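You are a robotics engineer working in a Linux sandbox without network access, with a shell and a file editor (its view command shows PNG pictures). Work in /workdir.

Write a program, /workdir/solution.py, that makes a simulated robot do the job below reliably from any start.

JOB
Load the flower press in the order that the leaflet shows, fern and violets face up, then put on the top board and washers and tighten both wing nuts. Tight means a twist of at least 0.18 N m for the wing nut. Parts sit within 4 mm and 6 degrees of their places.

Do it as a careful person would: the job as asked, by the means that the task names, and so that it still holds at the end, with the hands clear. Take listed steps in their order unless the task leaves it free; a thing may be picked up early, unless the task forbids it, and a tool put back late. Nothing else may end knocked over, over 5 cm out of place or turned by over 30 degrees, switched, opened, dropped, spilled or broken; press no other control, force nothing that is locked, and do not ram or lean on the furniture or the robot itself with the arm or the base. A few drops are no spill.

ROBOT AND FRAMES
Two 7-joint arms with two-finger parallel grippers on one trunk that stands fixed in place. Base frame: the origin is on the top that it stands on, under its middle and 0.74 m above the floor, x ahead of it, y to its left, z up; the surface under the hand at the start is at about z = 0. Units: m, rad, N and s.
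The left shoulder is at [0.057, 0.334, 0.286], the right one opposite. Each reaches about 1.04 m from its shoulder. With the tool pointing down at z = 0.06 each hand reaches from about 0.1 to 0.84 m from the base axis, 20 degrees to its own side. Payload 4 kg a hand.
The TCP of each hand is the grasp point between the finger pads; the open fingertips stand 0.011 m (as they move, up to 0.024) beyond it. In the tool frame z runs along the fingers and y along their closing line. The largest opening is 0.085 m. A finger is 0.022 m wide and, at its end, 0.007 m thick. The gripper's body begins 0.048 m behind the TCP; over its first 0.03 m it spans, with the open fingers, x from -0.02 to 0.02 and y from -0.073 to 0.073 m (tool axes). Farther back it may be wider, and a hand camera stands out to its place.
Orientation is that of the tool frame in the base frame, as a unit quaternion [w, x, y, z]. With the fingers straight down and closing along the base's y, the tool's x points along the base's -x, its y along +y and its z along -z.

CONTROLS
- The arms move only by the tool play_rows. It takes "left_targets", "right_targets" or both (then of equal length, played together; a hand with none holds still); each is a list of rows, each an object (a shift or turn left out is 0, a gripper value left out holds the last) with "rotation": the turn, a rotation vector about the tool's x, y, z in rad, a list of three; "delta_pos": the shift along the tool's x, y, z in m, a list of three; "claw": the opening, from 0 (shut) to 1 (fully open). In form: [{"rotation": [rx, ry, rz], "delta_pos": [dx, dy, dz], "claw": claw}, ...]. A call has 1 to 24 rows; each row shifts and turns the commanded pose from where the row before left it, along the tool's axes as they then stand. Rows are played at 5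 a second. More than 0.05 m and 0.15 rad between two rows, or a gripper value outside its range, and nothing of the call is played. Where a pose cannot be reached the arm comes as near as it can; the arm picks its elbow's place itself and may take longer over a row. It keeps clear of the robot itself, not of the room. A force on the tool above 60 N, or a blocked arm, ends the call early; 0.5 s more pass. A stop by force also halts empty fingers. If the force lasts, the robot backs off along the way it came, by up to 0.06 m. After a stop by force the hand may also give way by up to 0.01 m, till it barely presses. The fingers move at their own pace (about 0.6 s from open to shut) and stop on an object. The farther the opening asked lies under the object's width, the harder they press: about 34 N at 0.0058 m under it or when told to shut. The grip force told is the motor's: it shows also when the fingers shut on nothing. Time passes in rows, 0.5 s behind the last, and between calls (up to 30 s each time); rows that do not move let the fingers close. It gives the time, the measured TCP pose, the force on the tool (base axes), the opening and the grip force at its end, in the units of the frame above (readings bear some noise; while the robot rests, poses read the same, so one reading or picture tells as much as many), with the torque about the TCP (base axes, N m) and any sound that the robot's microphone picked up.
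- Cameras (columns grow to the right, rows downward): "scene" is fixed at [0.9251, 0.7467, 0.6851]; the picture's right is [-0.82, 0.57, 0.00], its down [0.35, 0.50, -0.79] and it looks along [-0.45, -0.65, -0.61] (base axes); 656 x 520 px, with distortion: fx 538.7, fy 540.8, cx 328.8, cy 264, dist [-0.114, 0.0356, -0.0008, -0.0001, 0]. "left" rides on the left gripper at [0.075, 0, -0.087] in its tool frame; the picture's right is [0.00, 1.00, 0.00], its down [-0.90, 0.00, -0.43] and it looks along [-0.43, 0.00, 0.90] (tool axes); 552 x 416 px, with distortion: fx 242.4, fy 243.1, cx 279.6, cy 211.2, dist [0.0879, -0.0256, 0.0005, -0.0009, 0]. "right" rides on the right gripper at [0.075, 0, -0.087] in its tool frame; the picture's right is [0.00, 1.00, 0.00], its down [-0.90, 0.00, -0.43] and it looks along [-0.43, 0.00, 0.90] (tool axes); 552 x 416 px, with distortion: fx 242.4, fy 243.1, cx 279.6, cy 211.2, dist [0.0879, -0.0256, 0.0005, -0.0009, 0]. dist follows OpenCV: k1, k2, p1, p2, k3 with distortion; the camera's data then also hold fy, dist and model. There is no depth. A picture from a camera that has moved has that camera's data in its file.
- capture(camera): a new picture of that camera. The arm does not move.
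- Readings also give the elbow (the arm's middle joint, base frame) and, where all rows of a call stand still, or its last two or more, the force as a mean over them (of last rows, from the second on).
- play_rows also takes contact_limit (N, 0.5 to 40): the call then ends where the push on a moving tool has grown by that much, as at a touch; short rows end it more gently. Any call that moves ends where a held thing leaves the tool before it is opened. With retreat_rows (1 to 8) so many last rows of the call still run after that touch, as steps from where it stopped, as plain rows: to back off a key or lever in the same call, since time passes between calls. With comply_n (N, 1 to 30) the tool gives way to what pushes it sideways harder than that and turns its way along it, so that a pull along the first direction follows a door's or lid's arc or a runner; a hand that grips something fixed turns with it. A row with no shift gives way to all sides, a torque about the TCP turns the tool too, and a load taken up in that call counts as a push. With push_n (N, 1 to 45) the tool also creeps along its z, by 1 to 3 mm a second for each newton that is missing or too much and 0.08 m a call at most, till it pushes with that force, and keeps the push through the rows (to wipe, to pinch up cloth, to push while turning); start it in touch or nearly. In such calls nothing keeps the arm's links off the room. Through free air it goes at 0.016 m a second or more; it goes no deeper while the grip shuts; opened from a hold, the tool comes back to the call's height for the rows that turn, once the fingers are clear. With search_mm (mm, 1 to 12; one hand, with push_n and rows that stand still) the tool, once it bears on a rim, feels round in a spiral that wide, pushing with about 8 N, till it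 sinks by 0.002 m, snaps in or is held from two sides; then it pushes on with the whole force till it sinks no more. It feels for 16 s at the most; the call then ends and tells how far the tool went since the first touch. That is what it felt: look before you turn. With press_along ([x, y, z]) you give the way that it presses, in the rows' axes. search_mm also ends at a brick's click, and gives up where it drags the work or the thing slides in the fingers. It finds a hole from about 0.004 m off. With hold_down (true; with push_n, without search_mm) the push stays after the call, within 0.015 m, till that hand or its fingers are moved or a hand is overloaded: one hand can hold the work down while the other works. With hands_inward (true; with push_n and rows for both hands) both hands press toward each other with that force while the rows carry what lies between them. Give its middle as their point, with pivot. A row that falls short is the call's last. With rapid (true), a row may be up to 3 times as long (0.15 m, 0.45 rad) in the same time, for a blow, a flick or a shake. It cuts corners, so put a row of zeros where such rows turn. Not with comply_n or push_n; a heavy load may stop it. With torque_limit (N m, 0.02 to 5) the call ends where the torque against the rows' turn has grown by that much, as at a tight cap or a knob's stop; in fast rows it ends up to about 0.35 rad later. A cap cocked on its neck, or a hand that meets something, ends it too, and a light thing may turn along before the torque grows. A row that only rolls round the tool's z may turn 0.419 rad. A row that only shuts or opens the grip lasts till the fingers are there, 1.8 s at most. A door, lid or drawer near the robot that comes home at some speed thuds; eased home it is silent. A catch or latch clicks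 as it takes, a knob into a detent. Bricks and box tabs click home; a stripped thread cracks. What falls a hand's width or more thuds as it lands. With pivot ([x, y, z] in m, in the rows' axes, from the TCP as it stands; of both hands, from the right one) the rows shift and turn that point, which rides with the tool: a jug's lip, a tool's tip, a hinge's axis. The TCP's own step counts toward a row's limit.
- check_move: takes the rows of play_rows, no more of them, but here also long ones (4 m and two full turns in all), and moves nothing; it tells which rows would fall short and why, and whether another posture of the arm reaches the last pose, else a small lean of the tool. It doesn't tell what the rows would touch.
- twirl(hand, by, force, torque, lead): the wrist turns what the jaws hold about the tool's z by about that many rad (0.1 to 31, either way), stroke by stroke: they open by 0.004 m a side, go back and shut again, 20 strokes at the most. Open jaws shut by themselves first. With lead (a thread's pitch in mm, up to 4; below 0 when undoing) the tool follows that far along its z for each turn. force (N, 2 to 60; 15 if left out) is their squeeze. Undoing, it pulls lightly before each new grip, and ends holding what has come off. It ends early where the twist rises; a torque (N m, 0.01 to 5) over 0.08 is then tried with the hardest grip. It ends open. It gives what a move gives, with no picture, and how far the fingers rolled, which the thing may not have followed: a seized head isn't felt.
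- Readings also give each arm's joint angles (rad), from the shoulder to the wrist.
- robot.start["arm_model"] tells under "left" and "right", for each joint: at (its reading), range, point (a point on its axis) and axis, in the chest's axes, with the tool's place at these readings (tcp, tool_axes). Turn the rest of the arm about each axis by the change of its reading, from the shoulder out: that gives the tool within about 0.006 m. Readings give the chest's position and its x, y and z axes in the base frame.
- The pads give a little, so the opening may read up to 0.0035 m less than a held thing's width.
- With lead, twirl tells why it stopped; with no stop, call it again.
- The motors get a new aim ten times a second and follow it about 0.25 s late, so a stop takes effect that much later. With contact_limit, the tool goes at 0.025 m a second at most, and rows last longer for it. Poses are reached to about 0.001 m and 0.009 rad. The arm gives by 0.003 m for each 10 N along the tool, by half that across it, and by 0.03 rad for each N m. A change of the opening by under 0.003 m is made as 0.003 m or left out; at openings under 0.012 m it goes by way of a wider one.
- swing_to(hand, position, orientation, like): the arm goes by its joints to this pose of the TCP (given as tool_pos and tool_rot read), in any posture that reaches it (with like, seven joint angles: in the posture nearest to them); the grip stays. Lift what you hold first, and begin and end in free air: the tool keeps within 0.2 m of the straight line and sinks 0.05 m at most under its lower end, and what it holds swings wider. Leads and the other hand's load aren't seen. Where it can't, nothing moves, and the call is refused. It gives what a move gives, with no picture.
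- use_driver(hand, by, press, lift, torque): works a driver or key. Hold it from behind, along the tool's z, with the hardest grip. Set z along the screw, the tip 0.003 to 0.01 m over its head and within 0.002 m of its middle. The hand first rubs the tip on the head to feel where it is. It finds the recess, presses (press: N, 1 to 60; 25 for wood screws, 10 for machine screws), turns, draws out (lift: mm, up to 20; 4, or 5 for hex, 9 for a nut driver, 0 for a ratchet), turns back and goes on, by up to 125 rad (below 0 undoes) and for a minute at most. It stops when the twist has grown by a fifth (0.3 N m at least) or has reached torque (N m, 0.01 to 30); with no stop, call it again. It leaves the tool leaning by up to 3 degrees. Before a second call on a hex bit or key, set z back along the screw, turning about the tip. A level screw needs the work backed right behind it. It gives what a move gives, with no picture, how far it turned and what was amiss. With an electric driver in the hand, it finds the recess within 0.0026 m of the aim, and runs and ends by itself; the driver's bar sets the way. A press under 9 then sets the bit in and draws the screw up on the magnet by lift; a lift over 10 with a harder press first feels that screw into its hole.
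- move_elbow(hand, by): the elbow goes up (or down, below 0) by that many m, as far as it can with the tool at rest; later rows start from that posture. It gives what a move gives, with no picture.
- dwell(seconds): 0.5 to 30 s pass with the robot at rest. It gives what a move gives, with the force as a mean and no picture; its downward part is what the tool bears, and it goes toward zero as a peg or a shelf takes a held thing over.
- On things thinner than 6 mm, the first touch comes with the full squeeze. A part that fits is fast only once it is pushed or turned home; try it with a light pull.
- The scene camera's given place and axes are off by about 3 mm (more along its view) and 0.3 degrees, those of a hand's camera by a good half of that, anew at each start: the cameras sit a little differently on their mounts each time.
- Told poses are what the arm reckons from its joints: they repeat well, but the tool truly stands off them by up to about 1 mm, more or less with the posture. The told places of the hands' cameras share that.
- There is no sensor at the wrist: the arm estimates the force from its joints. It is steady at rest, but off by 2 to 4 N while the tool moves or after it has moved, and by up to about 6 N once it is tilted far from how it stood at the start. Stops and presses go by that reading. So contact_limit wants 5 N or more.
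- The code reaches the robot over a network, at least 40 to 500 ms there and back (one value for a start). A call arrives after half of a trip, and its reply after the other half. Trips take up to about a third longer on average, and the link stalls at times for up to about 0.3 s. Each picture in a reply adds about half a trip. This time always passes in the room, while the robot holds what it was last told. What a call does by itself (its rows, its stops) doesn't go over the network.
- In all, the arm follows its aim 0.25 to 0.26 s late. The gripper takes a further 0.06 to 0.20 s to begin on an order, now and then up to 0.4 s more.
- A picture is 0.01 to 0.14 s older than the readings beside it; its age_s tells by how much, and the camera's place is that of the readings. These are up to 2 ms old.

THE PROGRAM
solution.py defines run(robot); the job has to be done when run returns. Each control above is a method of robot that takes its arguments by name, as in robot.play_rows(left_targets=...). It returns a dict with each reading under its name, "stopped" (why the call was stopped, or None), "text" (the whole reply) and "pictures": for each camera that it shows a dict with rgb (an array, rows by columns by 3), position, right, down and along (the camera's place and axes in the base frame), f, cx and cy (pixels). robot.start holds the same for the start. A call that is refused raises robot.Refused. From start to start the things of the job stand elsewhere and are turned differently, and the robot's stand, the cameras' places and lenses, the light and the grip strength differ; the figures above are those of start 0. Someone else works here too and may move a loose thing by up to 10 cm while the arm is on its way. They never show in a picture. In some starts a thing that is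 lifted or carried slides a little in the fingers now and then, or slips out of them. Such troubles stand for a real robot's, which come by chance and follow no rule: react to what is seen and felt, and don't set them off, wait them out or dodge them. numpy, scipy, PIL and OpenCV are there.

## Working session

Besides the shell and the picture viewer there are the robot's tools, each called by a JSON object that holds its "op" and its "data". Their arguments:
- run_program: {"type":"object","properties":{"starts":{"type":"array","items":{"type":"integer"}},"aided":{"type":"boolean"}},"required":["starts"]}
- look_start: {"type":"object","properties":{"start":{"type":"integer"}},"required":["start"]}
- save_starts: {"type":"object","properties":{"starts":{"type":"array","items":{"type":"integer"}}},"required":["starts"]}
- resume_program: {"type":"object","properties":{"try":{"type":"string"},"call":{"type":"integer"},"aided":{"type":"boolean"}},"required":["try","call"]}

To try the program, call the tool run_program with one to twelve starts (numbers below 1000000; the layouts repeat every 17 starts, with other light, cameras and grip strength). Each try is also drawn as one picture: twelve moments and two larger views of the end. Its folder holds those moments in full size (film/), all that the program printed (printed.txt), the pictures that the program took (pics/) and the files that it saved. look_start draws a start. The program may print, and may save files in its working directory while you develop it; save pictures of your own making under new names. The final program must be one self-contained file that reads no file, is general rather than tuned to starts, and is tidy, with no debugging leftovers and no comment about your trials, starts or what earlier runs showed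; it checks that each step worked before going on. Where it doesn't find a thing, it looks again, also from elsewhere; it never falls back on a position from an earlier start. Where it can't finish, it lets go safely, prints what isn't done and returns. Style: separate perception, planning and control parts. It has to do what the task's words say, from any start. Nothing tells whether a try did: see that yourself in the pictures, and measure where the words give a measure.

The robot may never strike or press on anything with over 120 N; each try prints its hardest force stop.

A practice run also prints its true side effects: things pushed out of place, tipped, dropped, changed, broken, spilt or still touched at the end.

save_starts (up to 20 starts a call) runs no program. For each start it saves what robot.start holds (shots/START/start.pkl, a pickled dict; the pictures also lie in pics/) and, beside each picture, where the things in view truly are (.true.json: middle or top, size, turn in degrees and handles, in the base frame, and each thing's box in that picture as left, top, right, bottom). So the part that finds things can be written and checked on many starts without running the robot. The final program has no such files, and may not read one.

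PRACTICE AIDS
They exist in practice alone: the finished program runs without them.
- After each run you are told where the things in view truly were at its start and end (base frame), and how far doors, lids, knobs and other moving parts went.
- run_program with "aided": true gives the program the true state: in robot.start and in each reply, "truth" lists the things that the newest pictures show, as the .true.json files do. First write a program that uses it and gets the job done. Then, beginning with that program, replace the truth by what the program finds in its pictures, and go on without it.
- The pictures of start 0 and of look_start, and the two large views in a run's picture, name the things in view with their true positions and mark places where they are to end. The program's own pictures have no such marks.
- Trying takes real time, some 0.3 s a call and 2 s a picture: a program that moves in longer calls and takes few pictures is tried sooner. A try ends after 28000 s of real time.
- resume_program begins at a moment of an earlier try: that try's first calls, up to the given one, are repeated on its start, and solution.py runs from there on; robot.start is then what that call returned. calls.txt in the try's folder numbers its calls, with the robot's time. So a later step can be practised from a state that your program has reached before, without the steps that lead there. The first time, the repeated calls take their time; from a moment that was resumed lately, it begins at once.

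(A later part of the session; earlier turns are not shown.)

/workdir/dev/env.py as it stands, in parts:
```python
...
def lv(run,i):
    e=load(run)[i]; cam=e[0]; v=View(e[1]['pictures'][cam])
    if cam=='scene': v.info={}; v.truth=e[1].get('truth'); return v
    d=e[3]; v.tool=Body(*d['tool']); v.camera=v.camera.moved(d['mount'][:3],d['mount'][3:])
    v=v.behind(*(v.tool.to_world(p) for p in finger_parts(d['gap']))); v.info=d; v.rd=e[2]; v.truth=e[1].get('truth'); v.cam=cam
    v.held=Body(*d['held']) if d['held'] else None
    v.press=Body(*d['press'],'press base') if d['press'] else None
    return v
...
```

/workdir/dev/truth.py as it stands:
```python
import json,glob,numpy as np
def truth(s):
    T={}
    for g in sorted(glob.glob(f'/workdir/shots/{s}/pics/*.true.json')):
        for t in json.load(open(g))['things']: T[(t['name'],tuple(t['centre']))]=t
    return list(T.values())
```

```bash
cd /workdir && grep -n "INJECTED" -A32 runs/031_start0/trace.txt | cut -c1-260 | sed -n 1,110p
```

```text
54: 127.9 w  229 INJECTED cover blotter [ 0.6 -0.   0. ]
55- 127.9 w  229 !! load_layer False cover blotter Trouble injected drop
56- 129.7 w  230 begin  -> Opt(left [450.1  79.9 115. ][269.8   0.    0. ] c0) 
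57- 129.7 w  231 measure_press V14 -> True <press base [450.2  80.   20. ] y89.8 t0.0 r0 s1.00>
58- 129.7 w  232 note_stacked V14 cover blotter -> False 
59- 139.7 w  245 begin  -> Opt(right [580.9 -35.9 216. ][190.   11.5   0. ] c0) 
60- 141.2 w  250 find_fallen (V16,V17) <leaflet [257.4 -23.2   0. ] y91.6 t60.0 r0 s0.88> <cover blotter [610.  20.  45.] y100.0 t0.0 r0 s0.91> -> <cover blotter [599.2 -13.9  13.2] y103.0 t7.2 r-7 s1.00> 
61- 141.2 w  250 examine_layer <cover blotter [610.  20.  45.] y100.0 t0.0 r0 s0.91> -> <cover blotter [599.2 -13.9  13.2] y103.0 t7.2 r-7 s1.00> 
62- 146.2 w  256 begin  -> Opt(right [598.7 -12.1 112.6][103.    7.2   0.4] c0) 
63- 148.3 w  259 settle right [598.2 -11.8  49.8][103.    7.2   0.4] -> None err [-0.1  0.4 -0.8][0.2 0.2 0.2]
64- 149.9 w  261 lower right [598.2 -11.8  27.8][103.    7.2   0.4] -> 0.0000 err [-0.6  0.   0. ][0.2 0.2 0.2] F[-0.1, 0.4, 1.6]
65- 153.1 w  268 shut right 0.0500 -> None gap 0.05 F 32.9 [598.4 -11.9  28.2][-256.8    7.1    0.5]
66- 153.1 w  268 close_on right Grasp([598.2 -11.8  27.8][103.    7.2   0.4] feel=False c0) -> None gap 0.05 F 32.9 J [ 0.8  1.1  0.5  1.1 -0.4  1.1 -1.7]
67- 153.1 w  268 hold right <cover blotter [598.7 -13.6  13.4] y103.0 t7.2 r-7 s1.00> 0.0000 -> None <cover blotter [-0.1  0.  14.9] y-179.8 t179.8 r0 s1.00>
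68- 155.1 w  272 lift  -> None <cover blotter [-0.1  0.  14.9] y-179.8 t179.8 r0 s1.00>
69- 157.8 w  279 begin  -> Opt(right [375.   80.2 150. ][179.8   0.    0. ] c0) 
70- 157.8 w  280 watch_held right -> (V19,0.0011) <cover blotter [-0.5  0.6 15.1] y-180.0 t179.8 r0 s0.97> p-0.3
71- 157.8 w  280 measure_press V19 -> True <press base [451.5  80.4  20. ] y89.9 t0.0 r0 s1.00>
72- 161.9 w  291 watch_held right -> (V20,0.0003) <cover blotter [-0.3  0.7 15.1] y180.0 t179.0 r0 s0.97> p-0.4
73- 162.9 w  293 settle right [452.1  80.   86.1][89.9 -0.4  0.3] -> None err [ 0.1  0.1 -0.1][-0.3 -0.  -0.1]
74- 166.3 w  300 lower right [452.1  80.   47. ][89.9 -0.4  0.3] -> -0.0005 err [-0.1 -0.1 -0.5][-0.3 -0.  -0.1] F[0.2, 1.2, 1.8]
75- 166.3 w  300 has_gone_on right -0.0005 -> True 
76- 169.2 w  304 measure_press V21 -> True <press base [451.6  80.6  20. ] y89.8 t0.0 r0 s0.94>
77- 169.2 w  304 note_stacked V21 cover blotter -> True 
78- 169.2 w  304 load_layer True cover blotter -> None ======
79- 169.2 w  304 @call 124 load_layer vent card
80- 169.2 w  306     move_elbow None 
81- 173.8 w  310 begin  -> Opt(right [ 577.8 -150.9  115.5][92.1  0.  -0. ] c0) 
82- 176.0 w  313 settle right [ 584.3 -145.    52.6][92.4  0.  -0. ] -> None err [ 0.1 -0.4  0.7][-0.2  0.1  0.1]
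83- 177.6 w  315 lower right [ 584.3 -145.    30.6][92.4  0.  -0. ] -> 0.0000 err [ 0.1 -0.2  0. ][-0.   0.1  0.1] F[-0.1, 0.3, 1.9]
84- 180.4 w  320 shut right 0.0500 -> None gap 0.05 F 33.9 [ 584.3 -145.3   30.7][-267.6    0.1    0.1]
85- 180.4 w  320 close_on right Grasp([ 584.3 -145.    30.6][92.4  0.  -0. ] feel=False c0) -> None gap 0.05 F 33.9 J [ 0.5  0.9  0.3  1.4 -0.3  0.9 -1.6]
86- 180.4 w  320 hold right <vent card [ 584.3 -145.    17.1] y92.4 t0.0 r0 s1.00> 0.0000 -> None <vent card [-0.3  0.  13.6] y180.0 t179.9 r-0 s1.00>
--
190: 354.9 w  671 INJECTED washer [ 0.6 -0.   0. ]
191- 354.9 w  671 !! put_on_stud False washer Trouble injected drop
192- 356.4 w  673 begin  -> Opt(left [451.3  80.9 115. ][89.5  0.   0. ] c0) 
193- 356.4 w  674 measure_press V49 -> True <press base [450.9  80.6  20. ] y89.4 t0.0 r0 s1.00>
194- 356.4 w  674 seen_on_stud (V49) washer 0 -> None 
195- 356.4 w  674 seen_on_stud (V49) washer 1 -> None 
196- 356.4 w  674 brass_spots V49 -> (<wing nut [559.8 -13.9   3.5] y0.0 t0.0 r0 s1.00>) 
197- 360.7 w  679 begin  -> Opt(left [ 466.3 -298.2  116.8][345.  -20.1   0. ] c14) 
198- 360.7 w  681 brass_spots V50 0.0120 -> (<washer [ 427.1 -285.5   11.2] y0.0 t0.0 r0 s1.00>,<wing nut [ 494.3 -303.2    3.5] y0.0 t0.0 r0 s1.00>) 
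199- 362.1 w  683 measure_brass left <washer [ 425.9 -287.4   11.2] y0.0 t0.0 r0 s1.00> [ 404.4 -281.6   88.1][345.  -20.1   0. ] -> <washer [ 426.1 -285.4   14.2] y-0.0 t0.0 r0 s0.89> 
200- 366.5 w  689 settle left [ 422.1 -284.4   56.1][-15.   -9.7  -0. ] -> None err [ 0.4 -0.2 -0.6][-0.1  0.2  0.1]
201- 368.8 w  691 lower left [ 422.1 -284.4   34.1][-15.   -9.7  -0. ] -> 0.0002 err [-0.7  0.   0.2][-0.1  0.2  0.1] F[-1.0, -0.4, -0.3]
202- 372.0 w  699 shut left 0.0180 -> None gap 0.0164 F 33.9 [ 421.6 -285.1   35.1][-15.1  -9.7  -0.1]
203- 372.0 w  699 close_on left Grasp([ 422.1 -284.4   34.1][-15.   -9.7  -0. ] feel=False c15) -> None gap 0.0164 F 33.9 J [ 0.9  1.2 -0.5  0.8  0.6  1.2  2.1]
204- 372.0 w  699 hold left <washer [ 426.1 -285.4   14.2] y-0.0 t0.0 r0 s0.89> 0.0000 -> None <washer [-0.8  0.  21.3] y-180.0 t170.3 r10 s0.89>
205- 373.9 w  703 lift  -> None <washer [-0.8  0.  21.3] y-180.0 t170.3 r10 s0.89>
206- 377.5 w  713 begin  -> Opt(left [450.9  80.6 115. ][89.4  0.   0. ] c0) 
207- 377.5 w  713 watch_held left -> (V52,0.0002) <washer [-1.   0.1 21.2] y-180.0 t170.3 r10 s0.93> p-9.7
208- 377.5 w  713 measure_press V52 -> True <press base [450.8  80.6  20. ] y89.5 t0.0 r0 s1.00>
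209- 378.9 w  717 watch_held left -> (V53,0.0003) <washer [-1.   0.4 21.2] y-180.0 t170.3 r10 s0.86> p-9.7
210- 378.9 w  717 pinpoint_stud V53 1 False -> <stud [451.2 151.9  64. ] y89.5 t0.0 r0 s0.79> <press base [450.6  79.9  20. ] y89.5 t0.0 r0 s1.00>
211- 380.6 w  722 watch_held left -> (V54,0.0005) <washer [-0.9 -0.1 21.3] y-180.0 t170.3 r10 s0.88> p-9.7
212- 381.6 w  724 settle left [451.2 147.4  89.8][89.5 -9.7 -0.1] -> None err [0.2 0.1 0. ][-0.  -0.2  0.2]
213- 383.2 w  731 lower left [451.2 147.4  74.9][89.5 -9.7 -0.1] -> 0.0001 err [ 0.  -0.3  0.1][-0.   0.2  0. ] F[-1.4, -0.1, 1.2]
214- 383.2 w  732 watch_held left -> (V55,0.0000) <washer [-0.9 -0.1 21.3] y-180.0 t170.3 r10 s0.76> p-9.7
215- 383.2 w  732 has_gone_on left 0.0001 -> True 
216- 386.4 w  738 seen_on_stud (V56) washer 1 -> <washer [451.5 152.1  47.6] y89.5 t0.0 r0 s0.68> 
217- 386.4 w  738 put_on_stud True washer -> None ======
218- 386.4 w  738 @call 314 put_on_stud washer
219- 388.5 w  741 begin  -> Opt(left [524.8  46.7  97. ][120.   0.   0.] c0) 
220- 388.5 w  742 brass_spots V57 0.0120 -> (<washer [566.2 -15.   11.2] y0.0 t0.0 r0 s1.00>) 
221- 390.0 w  745 measure_brass left <wing nut [559.8 -13.9   3.5] y0.0 t0.0 r0 s1.00> [559.8 -13.9  92. ][120.   0.   0.] -> <washer [566.3 -14.8   0. ] y-0.0 t0.0 r0 s0.93> 
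222- 392.5 w  748 settle left [566.3 -14.8  47.1][120.   0.  -0.] -> None err [0.3 0.  0.1][ 0.   0.1 -0.1]
```

```bash
cd /workdir && sed -n 218,275p runs/031_start0/trace.txt | cut -c1-220; echo; grep -n "feel=True" -B5 runs/031_start16/trace.txt | cut -c1-220 | head -60
```

```text
 386.4 w  738 @call 314 put_on_stud washer
 388.5 w  741 begin  -> Opt(left [524.8  46.7  97. ][120.   0.   0.] c0) 
 388.5 w  742 brass_spots V57 0.0120 -> (<washer [566.2 -15.   11.2] y0.0 t0.0 r0 s1.00>) 
 390.0 w  745 measure_brass left <wing nut [559.8 -13.9   3.5] y0.0 t0.0 r0 s1.00> [559.8 -13.9  92. ][120.   0.   0.] -> <washer [566.3 -14.8   0. ] y-0.0 t0.0 r0 s0.93> 
 392.5 w  748 settle left [566.3 -14.8  47.1][120.   0.  -0.] -> None err [0.3 0.  0.1][ 0.   0.1 -0.1]
 393.9 w  749 lower left [566.3 -14.8  28.1][120.   0.  -0.] -> 0.0002 err [0.2 0.3 0.2][ 0.   0.1 -0.1] F[-1.0, -1.4, -0.2]
 396.0 w  752 lower left [566.3 -14.8  16.1][120.   0.  -0.] -> 0.0076 err [0.1 0.3 7.6][ 0.1 -0.  -0.2] F[-2.3, -0.6, 1.0]
 400.1 w  759 shut left 0.0180 -> None gap 0.0 F 23.7 [565.8 -15.3  25.4][120.    0.4  -0. ]
 402.4 w  763 !! close_on left Grasp([566.3 -14.8  25.1][120.   0.  -0.] feel=True c82) Trouble the fingers did not shut on it squarely
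 402.4 w  763 !! lift  Trouble the fingers did not shut on it squarely
 402.4 w  763 !! put_on_stud False washer Trouble the fingers did not shut on it squarely
 404.8 w  766 begin  -> Opt(left [450.6  79.9 115. ][89.5  0.   0. ] c0) 
 404.8 w  767 measure_press V59 -> True <press base [450.9  80.1  20. ] y89.5 t0.0 r0 s0.98>
 404.8 w  767 seen_on_stud (V59) washer 0 -> None 
 404.8 w  767 brass_spots V59 -> (<wing nut [561.1 -13.2   3.5] y0.0 t0.0 r0 s0.94>) 
 407.5 w  771 begin  -> Opt(left [610.6  36.3  97. ][45.  0.  0.] c0) 
 407.5 w  772 brass_spots V60 0.0120 -> (<washer [567.4 -13.8  11.2] y0.0 t0.0 r0 s1.00>) 
 408.9 w  775 measure_brass left <wing nut [561.1 -13.2   3.5] y0.0 t0.0 r0 s0.94> [561.1 -13.2  92. ][45.  0.  0.] -> <washer [568.1 -13.7   0. ] y-0.0 t0.0 r0 s0.91> 
 411.5 w  778 settle left [568.1 -13.7  47.1][45.  0. -0.] -> None err [-0.1 -0.4  0.2][ 0.2 -0.1 -0.1]
 413.0 w  780 lower left [568.1 -13.7  28.1][45.  0. -0.] -> -0.0000 err [-0.   0.3 -0. ][-0.3 -0.1  0. ] F[-1.1, 1.6, 0.3]
 415.2 w  783 lower left [568.1 -13.7  16.1][45.  0. -0.] -> 0.0075 err [-0.  -0.3  7.5][-0.3 -0.  -0.1] F[-0.5, 1.5, 0.1]
 419.8 w  790 shut left 0.0180 -> None gap 0.0 F 23.6 [568.6 -14.   25.4][44.7 -0.1  0. ]
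 422.0 w  793 !! close_on left Grasp([568.1 -13.7  25.1][45.  0. -0.] feel=True c82) Trouble the fingers did not shut on it squarely
 422.0 w  793 !! lift  Trouble the fingers did not shut on it squarely
 422.0 w  793 !! put_on_stud True washer Trouble the fingers did not shut on it squarely
 424.8 w  797 begin  -> Opt(left [450.9  80.1 115. ][89.5  0.   0. ] c0) 
 424.8 w  798 measure_press V62 -> True <press base [450.8  80.4  20. ] y89.5 t0.0 r0 s1.00>
 424.8 w  798 seen_on_stud (V62) washer 0 -> None 
 424.8 w  798 brass_spots V62 -> (<wing nut [558.9 -11.    3.5] y0.0 t0.0 r0 s1.00>) 
 428.8 w  803 begin  -> Opt(left [488.9 -11.   97. ][180.   0.   0.] c0) 
 428.8 w  804 brass_spots V63 0.0120 -> (<washer [565.9 -11.2  11.2] y0.0 t0.0 r0 s0.97>) 
 430.4 w  806 measure_brass left <wing nut [558.9 -11.    3.5] y0.0 t0.0 r0 s1.00> [558.9 -11.   92. ][180.   0.   0.] -> <washer [565.6 -11.6   0. ] y0.0 t0.0 r0 s0.90> 
 432.9 w  809 settle left [565.6 -11.6  47.1][-180.    0.   -0.] -> None err [-0.  -0.2  0.4][-0.   0.  -0.1]
 434.3 w  811 lower left [565.6 -11.6  28.1][-180.    0.   -0.] -> -0.0001 err [ 0.5 -0.1 -0.1][-0.   0.  -0.1] F[0.2, -1.1, -0.7]
 435.9 w  813 lower left [565.6 -11.6  16.1][-180.    0.   -0.] -> 0.0075 err [ 0.3 -0.2  7.5][-0.  0.  0.] F[-0.2, -0.4, 2.0]
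 439.7 w  820 shut left 0.0180 -> None gap 0.0 F 24.0 [565.6 -12.1  25.2][179.9   0.3   0. ]
 442.1 w  824 !! close_on left Grasp([565.6 -11.6  25.1][-180.    0.   -0.] feel=True c82) Trouble the fingers did not shut on it squarely
 442.1 w  824 !! lift  Trouble the fingers did not shut on it squarely
 442.1 w  824 !! put_on_stud True washer Trouble the fingers did not shut on it squarely
 446.0 w  828 begin  -> Opt(left [450.8  80.4 115. ][89.5  0.   0. ] c0) 
 446.0 w  829 measure_press V65 -> True <press base [451.   80.2  20. ] y89.4 t0.0 r0 s0.99>
 446.0 w  829 seen_on_stud (V65) washer 0 -> None 
 446.0 w  829 brass_spots V65 -> (<wing nut [559.3 -13.5   3.5] y0.0 t0.0 r0 s1.00>) 
 448.2 w  832 begin  -> Opt(left [577.5  54.1  97. ][75.  0.  0.] c0) 
 448.2 w  833 brass_spots V66 0.0120 -> (<washer [565.2 -13.8  11.2] y0.0 t0.0 r0 s1.00>) 
 449.7 w  836 measure_brass left <wing nut [559.3 -13.5   3.5] y0.0 t0.0 r0 s1.00> [559.3 -13.5  92. ][75.  0.  0.] -> <washer [565.5 -13.6   0. ] y-0.1 t0.0 r0 s0.92> 
 452.3 w  839 settle left [565.5 -13.6  47.1][74.9  0.  -0. ] -> None err [0.1 0.1 0.1][ 0.1  0.  -0.2]
 453.8 w  841 lower left [565.5 -13.6  28.1][74.9  0.  -0. ] -> -0.0008 err [-0.  -0.1 -0.8][ 0.1  0.  -0.2] F[0.3, 0.1, -1.2]
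 456.0 w  843 lower left [565.5 -13.6  16.1][74.9  0.  -0. ] -> 0.0074 err [ 0.3 -0.3  7.4][ 0.1  0.  -0.2] F[0.4, 0.0, 0.1]
 460.0 w  851 shut left 0.0180 -> None gap 0.0 F 23.1 [566.1 -14.2  25.3][75.1  0.1  0.1]
 462.0 w  854 !! close_on left Grasp([565.5 -13.6  25.1][74.9  0.  -0. ] feel=True c82) Trouble the fingers did not shut on it squarely
 462.0 w  854 !! lift  Trouble the fingers did not shut on it squarely
 462.0 w  854 !! put_on_stud True washer Trouble the fingers did not shut on it squarely
 469.1 w  862 begin  -> Opt(left [451.   80.2 115. ][269.4   0.    0. ] c0) 
 469.1 w  863 measure_press V68 -> True <press base [451.3  81.   20. ] y89.6 t0.0 r0 s1.00>
 469.1 w  863 seen_on_stud (V68) washer 0 -> None 
 469.1 w  863 brass_spots V68 -> () 
 469.1 w  866     move_elbow None 

76- 229.3 w  340 begin  -> Opt(right [ 506.4 -139.3  107. ][54.1  0.  -0. ] c97) 
77- 232.6 w  344 settle right [ 506.9 -138.8   44. ][54.1  0.  -0. ] -> None err [ 0.4 -0.   0.2][0.1 0.1 0.1]
78- 234.1 w  346 lower right [ 506.9 -138.8   25. ][54.1  0.  -0. ] -> -0.0004 err [ 0.2 -0.3 -0.4][ 0.1  0.1 -0.1] F[-0.8, -0.1, -0.7]
79- 236.2 w  349 lower right [ 506.9 -138.8   13. ][54.1  0.  -0. ] -> 0.0060 err [0.8 0.4 6. ][0.1 0.  0. ] F[-1.3, -1.1, -0.3]
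80- 240.7 w  357 shut right 0.0500 -> None gap 0.0 F 28.9 [ 508.8 -138.    25.4][-305.7   -0.7    0.2]
81: 243.4 w  361 !! close_on right Grasp([ 506.9 -138.8   22. ][54.1  0.  -0. ] feel=True c98) Trouble the fingers did not shut on it squarely
--
97- 287.7 w  423 begin  -> Opt(left [ 505.8 -138.6  107. ][54.1  0.  -0. ] c98) 
98- 290.8 w  427 settle left [ 507.8 -138.5   44. ][53.9  0.  -0. ] -> None err [-0.2  0.2 -0.6][ 0.3  0.1 -0.1]
99- 292.2 w  429 lower left [ 507.8 -138.5   25. ][53.9  0.  -0. ] -> -0.0003 err [ 0.2 -0.4 -0.3][-0.2  0.1 -0.1] F[1.2, 1.6, 3.1]
100- 294.6 w  432 lower left [ 507.8 -138.5   13. ][53.9  0.  -0. ] -> 0.0058 err [ 0.3 -0.7  5.8][-0.2  0.1 -0.1] F[-0.2, 0.7, 2.9]
101- 299.1 w  440 shut left 0.0500 -> None gap 0.0 F 28.7 [ 508.  -139.1   25.5][53.7  0.1  0.1]
102: 302.4 w  445 !! close_on left Grasp([ 507.8 -138.5   22. ][53.9  0.  -0. ] feel=True c99) Trouble the fingers did not shut on it squarely
--
112- 327.1 w  478 begin  -> Opt(right [ 526.  -137.3  107. ][55.4  0.  -0. ] c91) 
113- 329.5 w  482 settle right [ 526.2 -137.7   44. ][55.4  0.  -0. ] -> None err [-0.   0.3  0.2][-0.1 -0.1 -0.1]
114- 330.9 w  483 lower right [ 526.2 -137.7   25. ][55.4  0.  -0. ] -> 0.0002 err [-0.8  0.1  0.2][-0.1 -0.1 -0.1] F[-0.3, 0.6, 1.1]
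115- 333.3 w  486 lower right [ 526.2 -137.7   13. ][55.4  0.  -0. ] -> 0.0063 err [-0.2  0.6  6.3][-0.1 -0.2 -0. ] F[-1.2, 0.9, 1.5]
116- 337.6 w  495 shut right 0.0500 -> None gap 0.0 F 29.2 [ 527.4 -136.1   25.6][-304.7   -0.2    0.1]
117: 340.5 w  499 !! close_on right Grasp([ 526.2 -137.7   22. ][55.4  0.  -0. ] feel=True c90) Trouble the fingers did not shut on it squarely
--
133- 380.9 w  557 begin  -> Opt(right [ 541.9 -133.2  107. ][-124.6    0.    -0. ] c85) 
134- 384.1 w  562 settle right [ 541.1 -133.    44. ][-124.6    0.    -0. ] -> None err [-0.2 -0.5 -0.2][ 0.   0.1 -0.1]
135- 385.6 w  564 lower right [ 541.1 -133.    25. ][-124.6    0.    -0. ] -> 0.0002 err [0.4 0.3 0.2][0.1 0.  0. ] F[1.0, -0.1, -0.1]
136- 388.0 w  566 lower right [ 541.1 -133.    13. ][-124.6    0.    -0. ] -> 0.0064 err [0.4 0.8 6.4][0. 0. 0.] F[-0.7, -0.4, 0.7]
137- 397.9 w  583 shut right 0.0500 -> None gap 0.0 F 28.9 [ 542.7 -130.9   25.9][-124.7    0.2   -0.1]
138: 400.8 w  587 !! close_on right Grasp([ 541.1 -133.    22. ][-124.6    0.    -0. ] feel=True c83) Trouble the fingers did not shut on it squarely
```

```bash
cd /workdir && grep -H "feel=True" runs/0*/trace.txt | sed 's/runs\///; s/\/trace.txt//' | cut -c1-190
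```

```text
011_start0: 269.1 close_on right Grasp([362.2 297.2  34.4][97.6  0.  -0. ] feel=True c19) -> None gap 0.054 F 33.6 J [ 1.3  1.2  0.5  0.7 -0.5  1.3 -2.4]
011_start8:  55.8 close_on right Grasp([219.9 -50.7  35.3][-135.2    0.    -0. ] feel=True c36) -> None gap 0.0505 F 25.2 J [ 1.   0.6 -0.   2.3  0.1  0.3 -0.3]
012_start8:  56.2 close_on right Grasp([219.5 -51.2  35.3][-135.3    0.    -0. ] feel=True c37) -> None gap 0.05 F 24.6 J [ 0.8  0.6 -0.3  2.3  0.5  0.3 -0.7]
013_start0: 322.0 close_on right Grasp([362.2 297.4  34.4][97.5  0.  -0. ] feel=True c20) -> None gap 0.054 F 33.4 J [ 1.2  1.2  0.3  0.6 -0.3  1.3 -2.5]
013_start8:  55.7 close_on right Grasp([219.6 -51.1  35.3][-135.2    0.    -0. ] feel=True c38) -> None gap 0.05 F 25.2 J [ 0.9  0.6 -0.3  2.3  0.4  0.3 -0.7]
014_start8:  56.7 close_on right Grasp([219.8 -51.3  35.3][-135.3    0.    -0. ] feel=True c38) -> None gap 0.05 F 24.9 J [ 0.8  0.6 -0.3  2.2  0.4  0.4 -0.7]
015_start2:  85.3 close_on left Grasp([ 10.8 232.1  24.9][ 13.3 -40.    0. ] feel=True c1) -> None gap 0.0359 F 22.9 J [ 2.3  0.9 -0.4  2.4  0.7  0.8 -0.5]
015_start2: 159.7 !! close_on right Grasp([ 685.8 -247.8   27.2][-176.    49.5   10.7] feel=True c51) Trouble the fingers did not shut on it squarely
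015_start3:  83.4 !! close_on right Grasp([ 529.4 -404.    31.6][168. -30.  -0.] feel=True c0) Trouble the fingers did not shut on it squarely
015_start8:  83.0 close_on right Grasp([ 212.7 -330.2   29.5][  1.3  29.5 -11.2] feel=True c144) -> None gap 0.0359 F 24.8 J [ 0.5  0.9  0.9  2.3 -0.8  1.  -2. ]
015_start8: 122.0 !! close_on right Grasp([ 288.1 -344.    34.8][ 52.9 -39.3 -12.6] feel=True c17) Trouble the fingers did not shut on it squarely
015_start9:  78.1 close_on left Grasp([389.3 476.5  31.6][ 80.1 -20.    0. ] feel=True c24) -> None gap 0.0359 F 33.4 J [-0.5  0.7 -0.5  2.3  1.4  0.6  0.5]
016_start0:  78.7 !! close_on right Grasp([ 508.5 -306.7   31.6][157.8 -30.   -0. ] feel=True c1) Trouble the fingers did not shut on it squarely
016_start0:  96.9 !! close_on right Grasp([ 439.7 -307.5   28.6][-174.5   -9.9    9.9] feel=True c172) Trouble the fingers did not shut on it squarely
016_start10:  90.6 close_on left Grasp([ 176.9 -284.7   25.6][-131.3  -30.    -0. ] feel=True c138) -> None gap 0.036 F 24.8 J [ 1.2  0.9  0.1  1.5 -1.   0.7 -1.3]
016_start2:  79.8 !! close_on right Grasp([ 701.2 -246.2   29. ][  5.3  -9.8 -10.9] feel=True c123) Trouble the fingers did not shut on it squarely
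016_start2: 113.2 !! close_on right Grasp([ 704.3 -246.5   31.3][ 23.4 -19.3 -16. ] feel=True c64) Trouble the fingers did not shut on it squarely
016_start2: 138.5 !! close_on right Grasp([ 707.  -233.5   27.1][174.6   0.    9.7] feel=True c109) Trouble the fingers did not shut on it squarely
016_start3:  82.3 !! close_on right Grasp([ 529.1 -404.3   31.6][166.5 -30.   -0. ] feel=True c0) Trouble the fingers did not shut on it squarely
016_start3: 107.8 close_on right Grasp([ 516.5 -395.3   30.8][178.1 -10.   -0. ] feel=True c111) -> None gap 0.036 F 42.7 J [-0.5  0.9 -0.5  1.6  0.5  1.  -0.3]
016_start3: 142.8 close_on right Grasp([ 521.4 -396.8   31.6][178. -20.  -0.] feel=True c103) -> None gap 0.036 F 42.9 J [-0.4  1.  -0.5  1.4  0.5  1.2 -0.3]
016_start3: 172.1 close_on right Grasp([ 519.8 -396.4   29.2][176.2  -0.   -0. ] feel=True c115) -> None gap 0.036 F 42.9 J [-0.6  0.9 -0.7  1.8  0.7  0.8 -0.6]
020_start0:  79.8 !! close_on right Grasp([ 512.3 -309.    30.9][153.3 -40.   -0. ] feel=True c0) Trouble the fingers did not shut on it squarely
020_start3:  81.7 !! close_on right Grasp([ 529.7 -404.1   31.6][166.7 -30.   -0. ] feel=True c0) Trouble the fingers did not shut on it squarely
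020_start4:  82.3 !! close_on right Grasp([ 517.5 -412.8   31.6][ 54.2 -30.   -0. ] feel=True c0) Trouble the fingers did not shut on it squarely
020_start9: 142.1 !! close_on left Grasp([388.  469.4  31.6][ 79.1 -20.   -0. ] feel=True c2) Trouble the fingers did not shut on it squarely
021_start3:  61.4 ### -30 <wing nut [ 506.5 -398.9   13. ] y77.2 t90.0 r-0 s1.00> Grasp([ 526.2 -403.3   32.3][167.2 -30.   -0. ] feel=True c1) tips on pad [[  4.8 -18.   19.6]
021_start3:  89.3 ### 0 <wing nut [ 537.2 -396.1   13. ] y83.6 t90.0 r-0 s1.00> Grasp([ 545.6 -397.1   30.4][173.6   0.   -0. ] feel=True c94) tips on pad [[  6.  -18.   17.4]
021_start4:  57.4 ### 0 <wing nut [ 531.4 -390.5    8.2] y-31.4 t90.0 r0 s1.00> Grasp([ 523.8 -402.9   30.4][58.6 -0.  -0. ] feel=True c107) tips on pad [[  0.  -18.   22.2]
025_start8:  58.6 close_on right Grasp([219.7 -50.8  36. ][-135.3    0.    -0. ] feel=True c41) -> None gap 0.05 F 24.8 J [ 0.8  0.6 -0.3  2.2  0.4  0.4 -0.7]
025_start9: 233.3 !! close_on right Grasp([ 413.8 -129.8   36. ][71.1  0.  -0. ] feel=True c25) Trouble the fingers did not shut on it squarely
025_start9: 271.5 !! close_on right Grasp([ 419.9 -131.1   36. ][71.3  0.  -0. ] feel=True c25) Trouble the fingers did not shut on it squarely
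029_start6: 233.8 w  379 !! close_on left Grasp([699.3  63.   36. ][50.4  0.  -0. ] feel=True c116) Trouble the fingers did not shut on it squarely
031_start0: 402.4 w  763 !! close_on left Grasp([566.3 -14.8  25.1][120.   0.  -0.] feel=True c82) Trouble the fingers did not shut on it squarely
031_start0: 422.0 w  793 !! close_on left Grasp([568.1 -13.7  25.1][45.  0. -0.] feel=True c82) Trouble the fingers did not shut on it squarely
031_start0: 442.1 w  824 !! close_on left Grasp([565.6 -11.6  25.1][-180.    0.   -0.] feel=True c82) Trouble the fingers did not shut on it squarely
031_start0: 462.0 w  854 !! close_on left Grasp([565.5 -13.6  25.1][74.9  0.  -0. ] feel=True c82) Trouble the fingers did not shut on it squarely
031_start0: 515.3 w  929 !! close_on left Grasp([567.  -16.2  25.1][-75.   0.  -0.] feel=True c82) Trouble the fingers did not shut on it squarely
031_start0: 554.3 w  980 !! close_on right Grasp([573.  -14.7  25.1][-90.   0.  -0.] feel=True c82) Trouble the fingers did not shut on it squarely
031_start0: 586.5 w 1025 !! close_on right Grasp([575.1 -14.7  25.1][120.   0.  -0.] feel=True c82) Trouble the fingers did not shut on it squarely
031_start16: 243.4 w  361 !! close_on right Grasp([ 506.9 -138.8   22. ][54.1  0.  -0. ] feel=True c98) Trouble the fingers did not shut on it squarely
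031_start16: 302.4 w  445 !! close_on left Grasp([ 507.8 -138.5   22. ][53.9  0.  -0. ] feel=True c99) Trouble the fingers did not shut on it squarely
031_start16: 340.5 w  499 !! close_on right Grasp([ 526.2 -137.7   22. ][55.4  0.  -0. ] feel=True c90) Trouble the fingers did not shut on it squarely
031_start16: 400.8 w  587 !! close_on right Grasp([ 541.1 -133.    22. ][-124.6    0.    -0. ] feel=True c83) Trouble the fingers did not shut on it squarely
031_start5: 118.8 w  177 close_on right Grasp([ 499.3 -148.    22. ][54.1  0.  -0. ] feel=True c103) -> None gap 0.0499 F 41.7 J [ 0.6  0.8  0.4  1.8 -0.4  0.7 -2.2]
031_start5: 514.5 w  975 !! close_on left Grasp([505.  -97.5  26.6][-180.    -9.7   -0. ] feel=True c102) Trouble the fingers did not shut on it squarely
031_start5: 547.5 w 1018 !! close_on left Grasp([505.1 -98.   26.6][-0.1  9.7 -0. ] feel=True c102) Trouble the fingers did not shut on it squarely
031_start5: 580.1 w 1063 !! close_on left Grasp([499.9 -96.   25.1][165.   0.  -0.] feel=True c90) Trouble the fingers did not shut on it squarely
031_start5: 613.4 w 1110 !! close_on left Grasp([500.1 -95.5  25.1][120.   0.  -0.] feel=True c82) Trouble the fingers did not shut on it squarely
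031_start5: 655.3 w 1169 !! close_on left Grasp([506.5 -91.8  25.1][-60.   0.  -0.] feel=True c82) Trouble the fingers did not shut on it squarely
031_start5: 684.9 w 1209 !! close_on left Grasp([ 492.7 -101.6   25.1][135.   0.  -0.] feel=True c82) Trouble the fingers did not shut on it squarely
031_start5: 717.3 w 1254 !! close_on left Grasp([ 498.1 -101.1   26.6][-15.    9.7  -0. ] feel=True c102) Trouble the fingers did not shut on it squarely
031_start9: 135.6 w  229 !! close_on left Grasp([426.3 234.7  41.9][-124.2    5.7   29.2] feel=True c94) Trouble the fingers did not shut on it squarely
031_start9: 170.8 w  297 !! close_on left Grasp([415.  224.3  40.8][-113.6    5.9   28.4] feel=True c88) Trouble the fingers did not shut on it squarely
031_start9: 291.9 w  469 close_on left Grasp([392.7 206.   37.5][ 89.3   1.9 -26.5] feel=True c115) -> None gap 0.05 F 32.7 J [ 0.1  0.9 -0.3  1.7  0.1  1.   1.3]
```

```bash
cd /workdir && grep -n "def close_on" -A22 src_bak2/30_control.py; for r in runs/0[23]*_start*; do n=$(grep -c "left the tool" $r/trace.txt 2>/dev/null); [ "$n" != "0" ] && echo -n "$(basename $r):$n "; done; echo; ls runs | wc -l
```

```text
211:    def close_on(self, grasp):
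212-        """Takes hold. For a thin thing on level ground, the fingertips slide on that ground as they shut."""
213-        self.straddle(grasp)
214-        if grasp.feel:
215-            self.lower(raised(grasp.pose, -0.009), step=0.0015)
216-            self.shut(grasp.width, push_n=TOUCH_FORCE)
217-            self.command = self.pose
218-        else:
219-            self.shut(grasp.width)
220-        if abs(self.gap - grasp.width) > 0.004:
221-            self.set_gap(grasp.opening)
222-            self.rise(0.05)
223-            raise Trouble("the fingers did not shut on it squarely")
224-
225-    def take_over(self, pose, width):
226-        """Goes in along the fingers and shuts them on what the other hand holds."""
227-        self.settle(backed(pose, 0.035))
228-        blocked = self.move([self.near(pose)], step=0.005, contact_limit=TOUCH_FORCE)
229-        if not blocked:
230-            self.shut(width)
231-        if blocked or abs(self.gap - width) > 0.003:
232-            self.set_gap(width + 0.014)
233-            self.go(backed(self.command, 0.07))
021_start4:1 023_start9:1 025_start5:1 025_start9:1 028_start8:2 029_start7:2 030_start2: 031_start12:5 031_start2:5 031_start9:3 
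75
```

```bash
cd /workdir && cat dev/mkstate.py dev/ids.py | cut -c1-250 | head -20; python3 -c "
exec(open('dev/env.py').read())
v=lv('031_start0',57); print(v.truth)
v=lv('031_start0',58); print(v.truth)
"; for r in 021_start4 023_start9 025_start5 025_start9 028_start8 029_start7 031_start12 031_start2 031_start9; do echo == $r; grep -n "slipped out\|find_fallen\|measure_brass.*->" runs/$r/trace.txt | grep -A2 "slipped" | grep -v "^--" | cut -c1-20,21-400 | sed 's/ <leaflet[^>]*>//' | awk '{ if ($0 ~ /slipped/) { if ($0 ~ /load_layer|put_on_stud/) print substr($0,1,120)} else {n=split($0,a,"->"); print "      ",a[n]} }'; done
```

```text
import pickle,sys
S=pickle.load(open(f'/workdir/runs/{sys.argv[1]}/states.pkl','rb'))
open('/workdir/dev/state.py','w').write('\nSTATE='+repr(S[int(sys.argv[2])]).replace('np.float64','float').replace('np.True_','True').replace('np.False_','False')+'\n')

IDS={0: [0.4722, 0.2699, 0.2655], 1: [0.4345, 0.1504, 0.3403], 2: [0.4661, 0.2795, 0.3073], 3: [0.4281, 0.1685, 0.2979], 4: [0.4342, 0.1497, 0.2689], 5: [0.5027, 0.2061, 0.2874], 6: [0.4258, 0.174, 0.2565], 7: [0.4236, 0.1798, 0.2626], 8: [0.4273, 0.
[{'name': 'press base', 'centre': [0.451, 0.08, 0.032], 'size': [0.196, 0.076, 0.063], 'yaw': 90.0, 'tilt': 0, 'foot_top_z': [0.0, 0.063]}, {'name': 'vent card', 'centre': [0.452, 0.08, 0.028], 'size': [0.172, 0.05, 0.003], 'yaw': 90.0, 'tilt': 0, 'foot_top_z': [0.027, 0.03]}, {'name': 'fern blotter', 'centre': [0.451, 0.08, 0.024], 'size': [0.172, 0.05, 0.002], 'yaw': 89.0, 'tilt': 0, 'foot_top_z': [0.023, 0.025]}, {'name': 'cover blotter', 'centre': [0.452, 0.079, 0.032], 'size': [0.172, 0.05, 0.002], 'yaw': 90.0, 'tilt': 0, 'foot_top_z': [0.031, 0.033]}, {'name': 'vent card', 'centre': [0.452, 0.08, 0.021], 'size': [0.172, 0.05, 0.003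], 'yaw': 90.0, 'tilt': 0, 'foot_top_z': [0.02, 0.023]}, {'name': 'violet blotter', 'centre': [0.452, 0.08, 0.031], 'size': [0.172, 0.05, 0.002], 'yaw': 90.0, 'tilt': 0, 'foot_top_z': [0.03, 0.032]}, {'name': 'cover blotter', 'centre': [0.452, 0.08, 0.026], 'size': [0.172, 0.05, 0.002], 'yaw': 90.0, 'tilt': 0, 'foot_top_z': [0.025, 0.027]}, {'name': 'vent card', 'centre': [0.451, 0.08, 0.035], 'size': [0.172, 0.05, 0.003], 'yaw': 89.0, 'tilt': 0, 'foot_top_z': [0.033, 0.036]}, {'name': 'top board', 'centre': [0.452, 0.08, 0.042], 'size': [0.196, 0.054, 0.012], 'yaw': 90.0, 'tilt': 0, 'foot_top_z': [0.036, 0.048]}, {'name': 'washer', 'centre': [0.452, 0.151, 0.049], 'size': [0.018, 0.018, 0.002], 'yaw': -158.0, 'tilt': 0, 'foot_top_z': [0.048, 0.05]}, {'name': 'washer', 'centre': [0.567, -0.015, 0.001], 'size': [0.018, 0.018, 0.002], 'yaw': -10.0, 'tilt': 0, 'foot_top_z': [0.0, 0.002]}, {'name': 'wing nut', 'centre': [0.495, -0.305, 0.012], 'size': [0.036, 0.014, 0.019], 'yaw': 64.0, 'tilt': 90, 'foot_top_z': [-0.001, 0.025]}, {'name': 'wing nut', 'centre': [0.502, 0.478, 0.016], 'size': [0.036, 0.014, 0.019], 'yaw': -173.0, 'tilt': 0, 'foot_top_z': [0.006, 0.025]}, {'name': 'left sheet rack', 'centre': [0.462, -0.177, 0.009], 'size': [0.26, 0.316, 0.018], 'yaw': 92.0, 'tilt': 0, 'foot_top_z': [0.0, 0.018]}, {'name': 'right sheet rack', 'centre': [0.476, 0.366, 0.009], 'size': [0.26, 0.316, 0.018], 'yaw': 97.0, 'tilt': 0, 'foot_top_z': [0.0, 0.018]}, {'name': 'flower press leaflet', 'centre': [0.175, -0.016, 0.133], 'size': [0.42, 0.193, 0.265], 'yaw': 92.0, 'tilt': 0, 'foot_top_z': [0.0, 0.265]}]
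[{'name': 'press base', 'centre': [0.451, 0.08, 0.032], 'size': [0.196, 0.076, 0.063], 'yaw': 90.0, 'tilt': 0, 'foot_top_z': [0.0, 0.063]}, {'name': 'vent card', 'centre': [0.452, 0.08, 0.028], 'size': [0.172, 0.05, 0.003], 'yaw': 90.0, 'tilt': 0, 'foot_top_z': [0.027, 0.03]}, {'name': 'fern blotter', 'centre': [0.451, 0.08, 0.024], 'size': [0.172, 0.05, 0.002], 'yaw': 89.0, 'tilt': 0, 'foot_top_z': [0.023, 0.025]}, {'name': 'cover blotter', 'centre': [0.452, 0.079, 0.032], 'size': [0.172, 0.05, 0.002], 'yaw': 90.0, 'tilt': 0, 'foot_top_z': [0.031, 0.033]}, {'name': 'vent card', 'centre': [0.452, 0.08, 0.021], 'size': [0.172, 0.05, 0.003], 'yaw': 90.0, 'tilt': 0, 'foot_top_z': [0.02, 0.023]}, {'name': 'violet blotter', 'centre': [0.452, 0.08, 0.031], 'size': [0.172, 0.05, 0.002], 'yaw': 90.0, 'tilt': 0, 'foot_top_z': [0.03, 0.032]}, {'name': 'cover blotter', 'centre': [0.452, 0.08, 0.026], 'size': [0.172, 0.05, 0.002], 'yaw': 90.0, 'tilt': 0, 'foot_top_z': [0.025, 0.027]}, {'name': 'vent card', 'centre': [0.451, 0.08, 0.035], 'size': [0.172, 0.05, 0.003], 'yaw': 89.0, 'tilt': 0, 'foot_top_z': [0.033, 0.036]}, {'name': 'top board', 'centre': [0.452, 0.08, 0.042], 'size': [0.196, 0.054, 0.012], 'yaw': 90.0, 'tilt': 0, 'foot_top_z': [0.036, 0.048]}, {'name': 'washer', 'centre': [0.452, 0.151, 0.049], 'size': [0.018, 0.018, 0.002], 'yaw': -158.0, 'tilt': 0, 'foot_top_z': [0.048, 0.05]}, {'name': 'washer', 'centre': [0.567, -0.015, 0.001], 'size': [0.018, 0.018, 0.002], 'yaw': -10.0, 'tilt': 0, 'foot_top_z': [0.0, 0.002]}, {'name': 'wing nut', 'centre': [0.495, -0.305, 0.012], 'size': [0.036, 0.014, 0.019], 'yaw': 64.0, 'tilt': 90, 'foot_top_z': [-0.001, 0.025]}, {'name': 'wing nut', 'centre': [0.502, 0.478, 0.016], 'size': [0.036, 0.014, 0.019], 'yaw': -173.0, 'tilt': 0, 'foot_top_z':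 [0.006, 0.025]}, {'name': 'left sheet rack', 'centre': [0.462, -0.177, 0.009], 'size': [0.26, 0.316, 0.018], 'yaw': 92.0, 'tilt': 0, 'foot_top_z': [0.0, 0.018]}, {'name': 'flower press leaflet', 'centre': [0.175, -0.016, 0.133], 'size': [0.42, 0.193, 0.265], 'yaw': 92.0, 'tilt': 0, 'foot_top_z': [0.0, 0.265]}, {'name': 'right sheet rack', 'centre': [0.476, 0.366, 0.009], 'size': [0.26, 0.316, 0.018], 'yaw': 97.0, 'tilt': 0, 'foot_top_z': [0.0, 0.018]}]
== 021_start4
== 023_start9
        <wing nut [391.7 490.2   7.3] y171.0 t83.9 r-0 s0.92> 
        <wing nut [391.7 490.7   8.9] y-8.0 t98.9 r-1 s0.91> 
== 025_start5
36: 114.3 !! load_layer False fern blotter Trouble the fern blotter slipped out of the left hand
== 025_start9
108: 204.2 !! load_layer False cover blotter Trouble the cover blotter slipped out of the left hand
        <washer [431.7 460.3  14.2] y-0.0 t0.0 r0 s0.87> 
        <washer [ 429.9 -291.5   14.2] y-0.0 t0.0 r0 s0.89> 
== 028_start8
== 029_start7
        <cover blotter [391.2  77.1  16.7] y132.7 t10.1 r-10 s1.00> 
        <violet blotter [ 312.8 -183.1   16.4] y47.2 t0.0 r0 s1.00> 
193: 419.1 w  676 !! load_layer False top board Trouble the top board slipped out of the left hand
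        <top board [438.  113.7  37.2] y94.5 t14.7 r-11 s0.93> 
        None 
== 031_start12
36: 102.8 w  179 !! load_layer False fern blotter Trouble the fern blotter slipped out of the left hand
        <fern blotter [496.1 -91.6  22. ] y93.9 t3.5 r3 s1.00> 
70: 174.6 w  304 !! load_layer False cover blotter Trouble the cover blotter slipped out of the right hand
        <cover blotter [437.8  71.6  28.3] y87.0 t0.0 r0 s1.00> 
123: 279.3 w  492 !! load_layer False violet blotter Trouble the violet blotter slipped out of the right hand
        <violet blotter [472.9  70.9  22. ] y97.2 t9.2 r-9 s1.00> 
159: 346.6 w  622 !! load_layer False cover blotter Trouble the cover blotter slipped out of the left hand
        <washer [482.1 368.6  14.2] y-0.0 t0.0 r0 s0.89> 
        <washer [ 460.8 -339.5   14.2] y0.0 t0.0 r0 s0.91> 
263: 516.8 w  945 !! put_on_stud False wing nut Trouble the wing nut slipped out of the right hand
        <wing nut [562.5 373.2   6. ] y3.7 t0.0 r0 s0.80> 
        <wing nut [562.3 373.1   6. ] y-176.0 t0.0 r0 s0.72> 
== 031_start2
== 031_start9
38: 101.6 w  163 !! load_layer False fern blotter Trouble the fern blotter slipped out of the left hand
        <fern blotter [414.3 229.7  20.4] y56.0 t29.7 r6 s1.00> 
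        <fern blotter [409.5 228.5  20.9] y66.5 t29.0 r6 s1.00> 
207: 459.7 w  796 !! load_layer False vent card Trouble the vent card slipped out of the right hand
        <vent card [504.   87.3  34.7] y140.6 t21.0 r21 s0.97> 
        <washer [431.4 459.4  14.2] y0.0 t0.0 r0 s0.87> 
```

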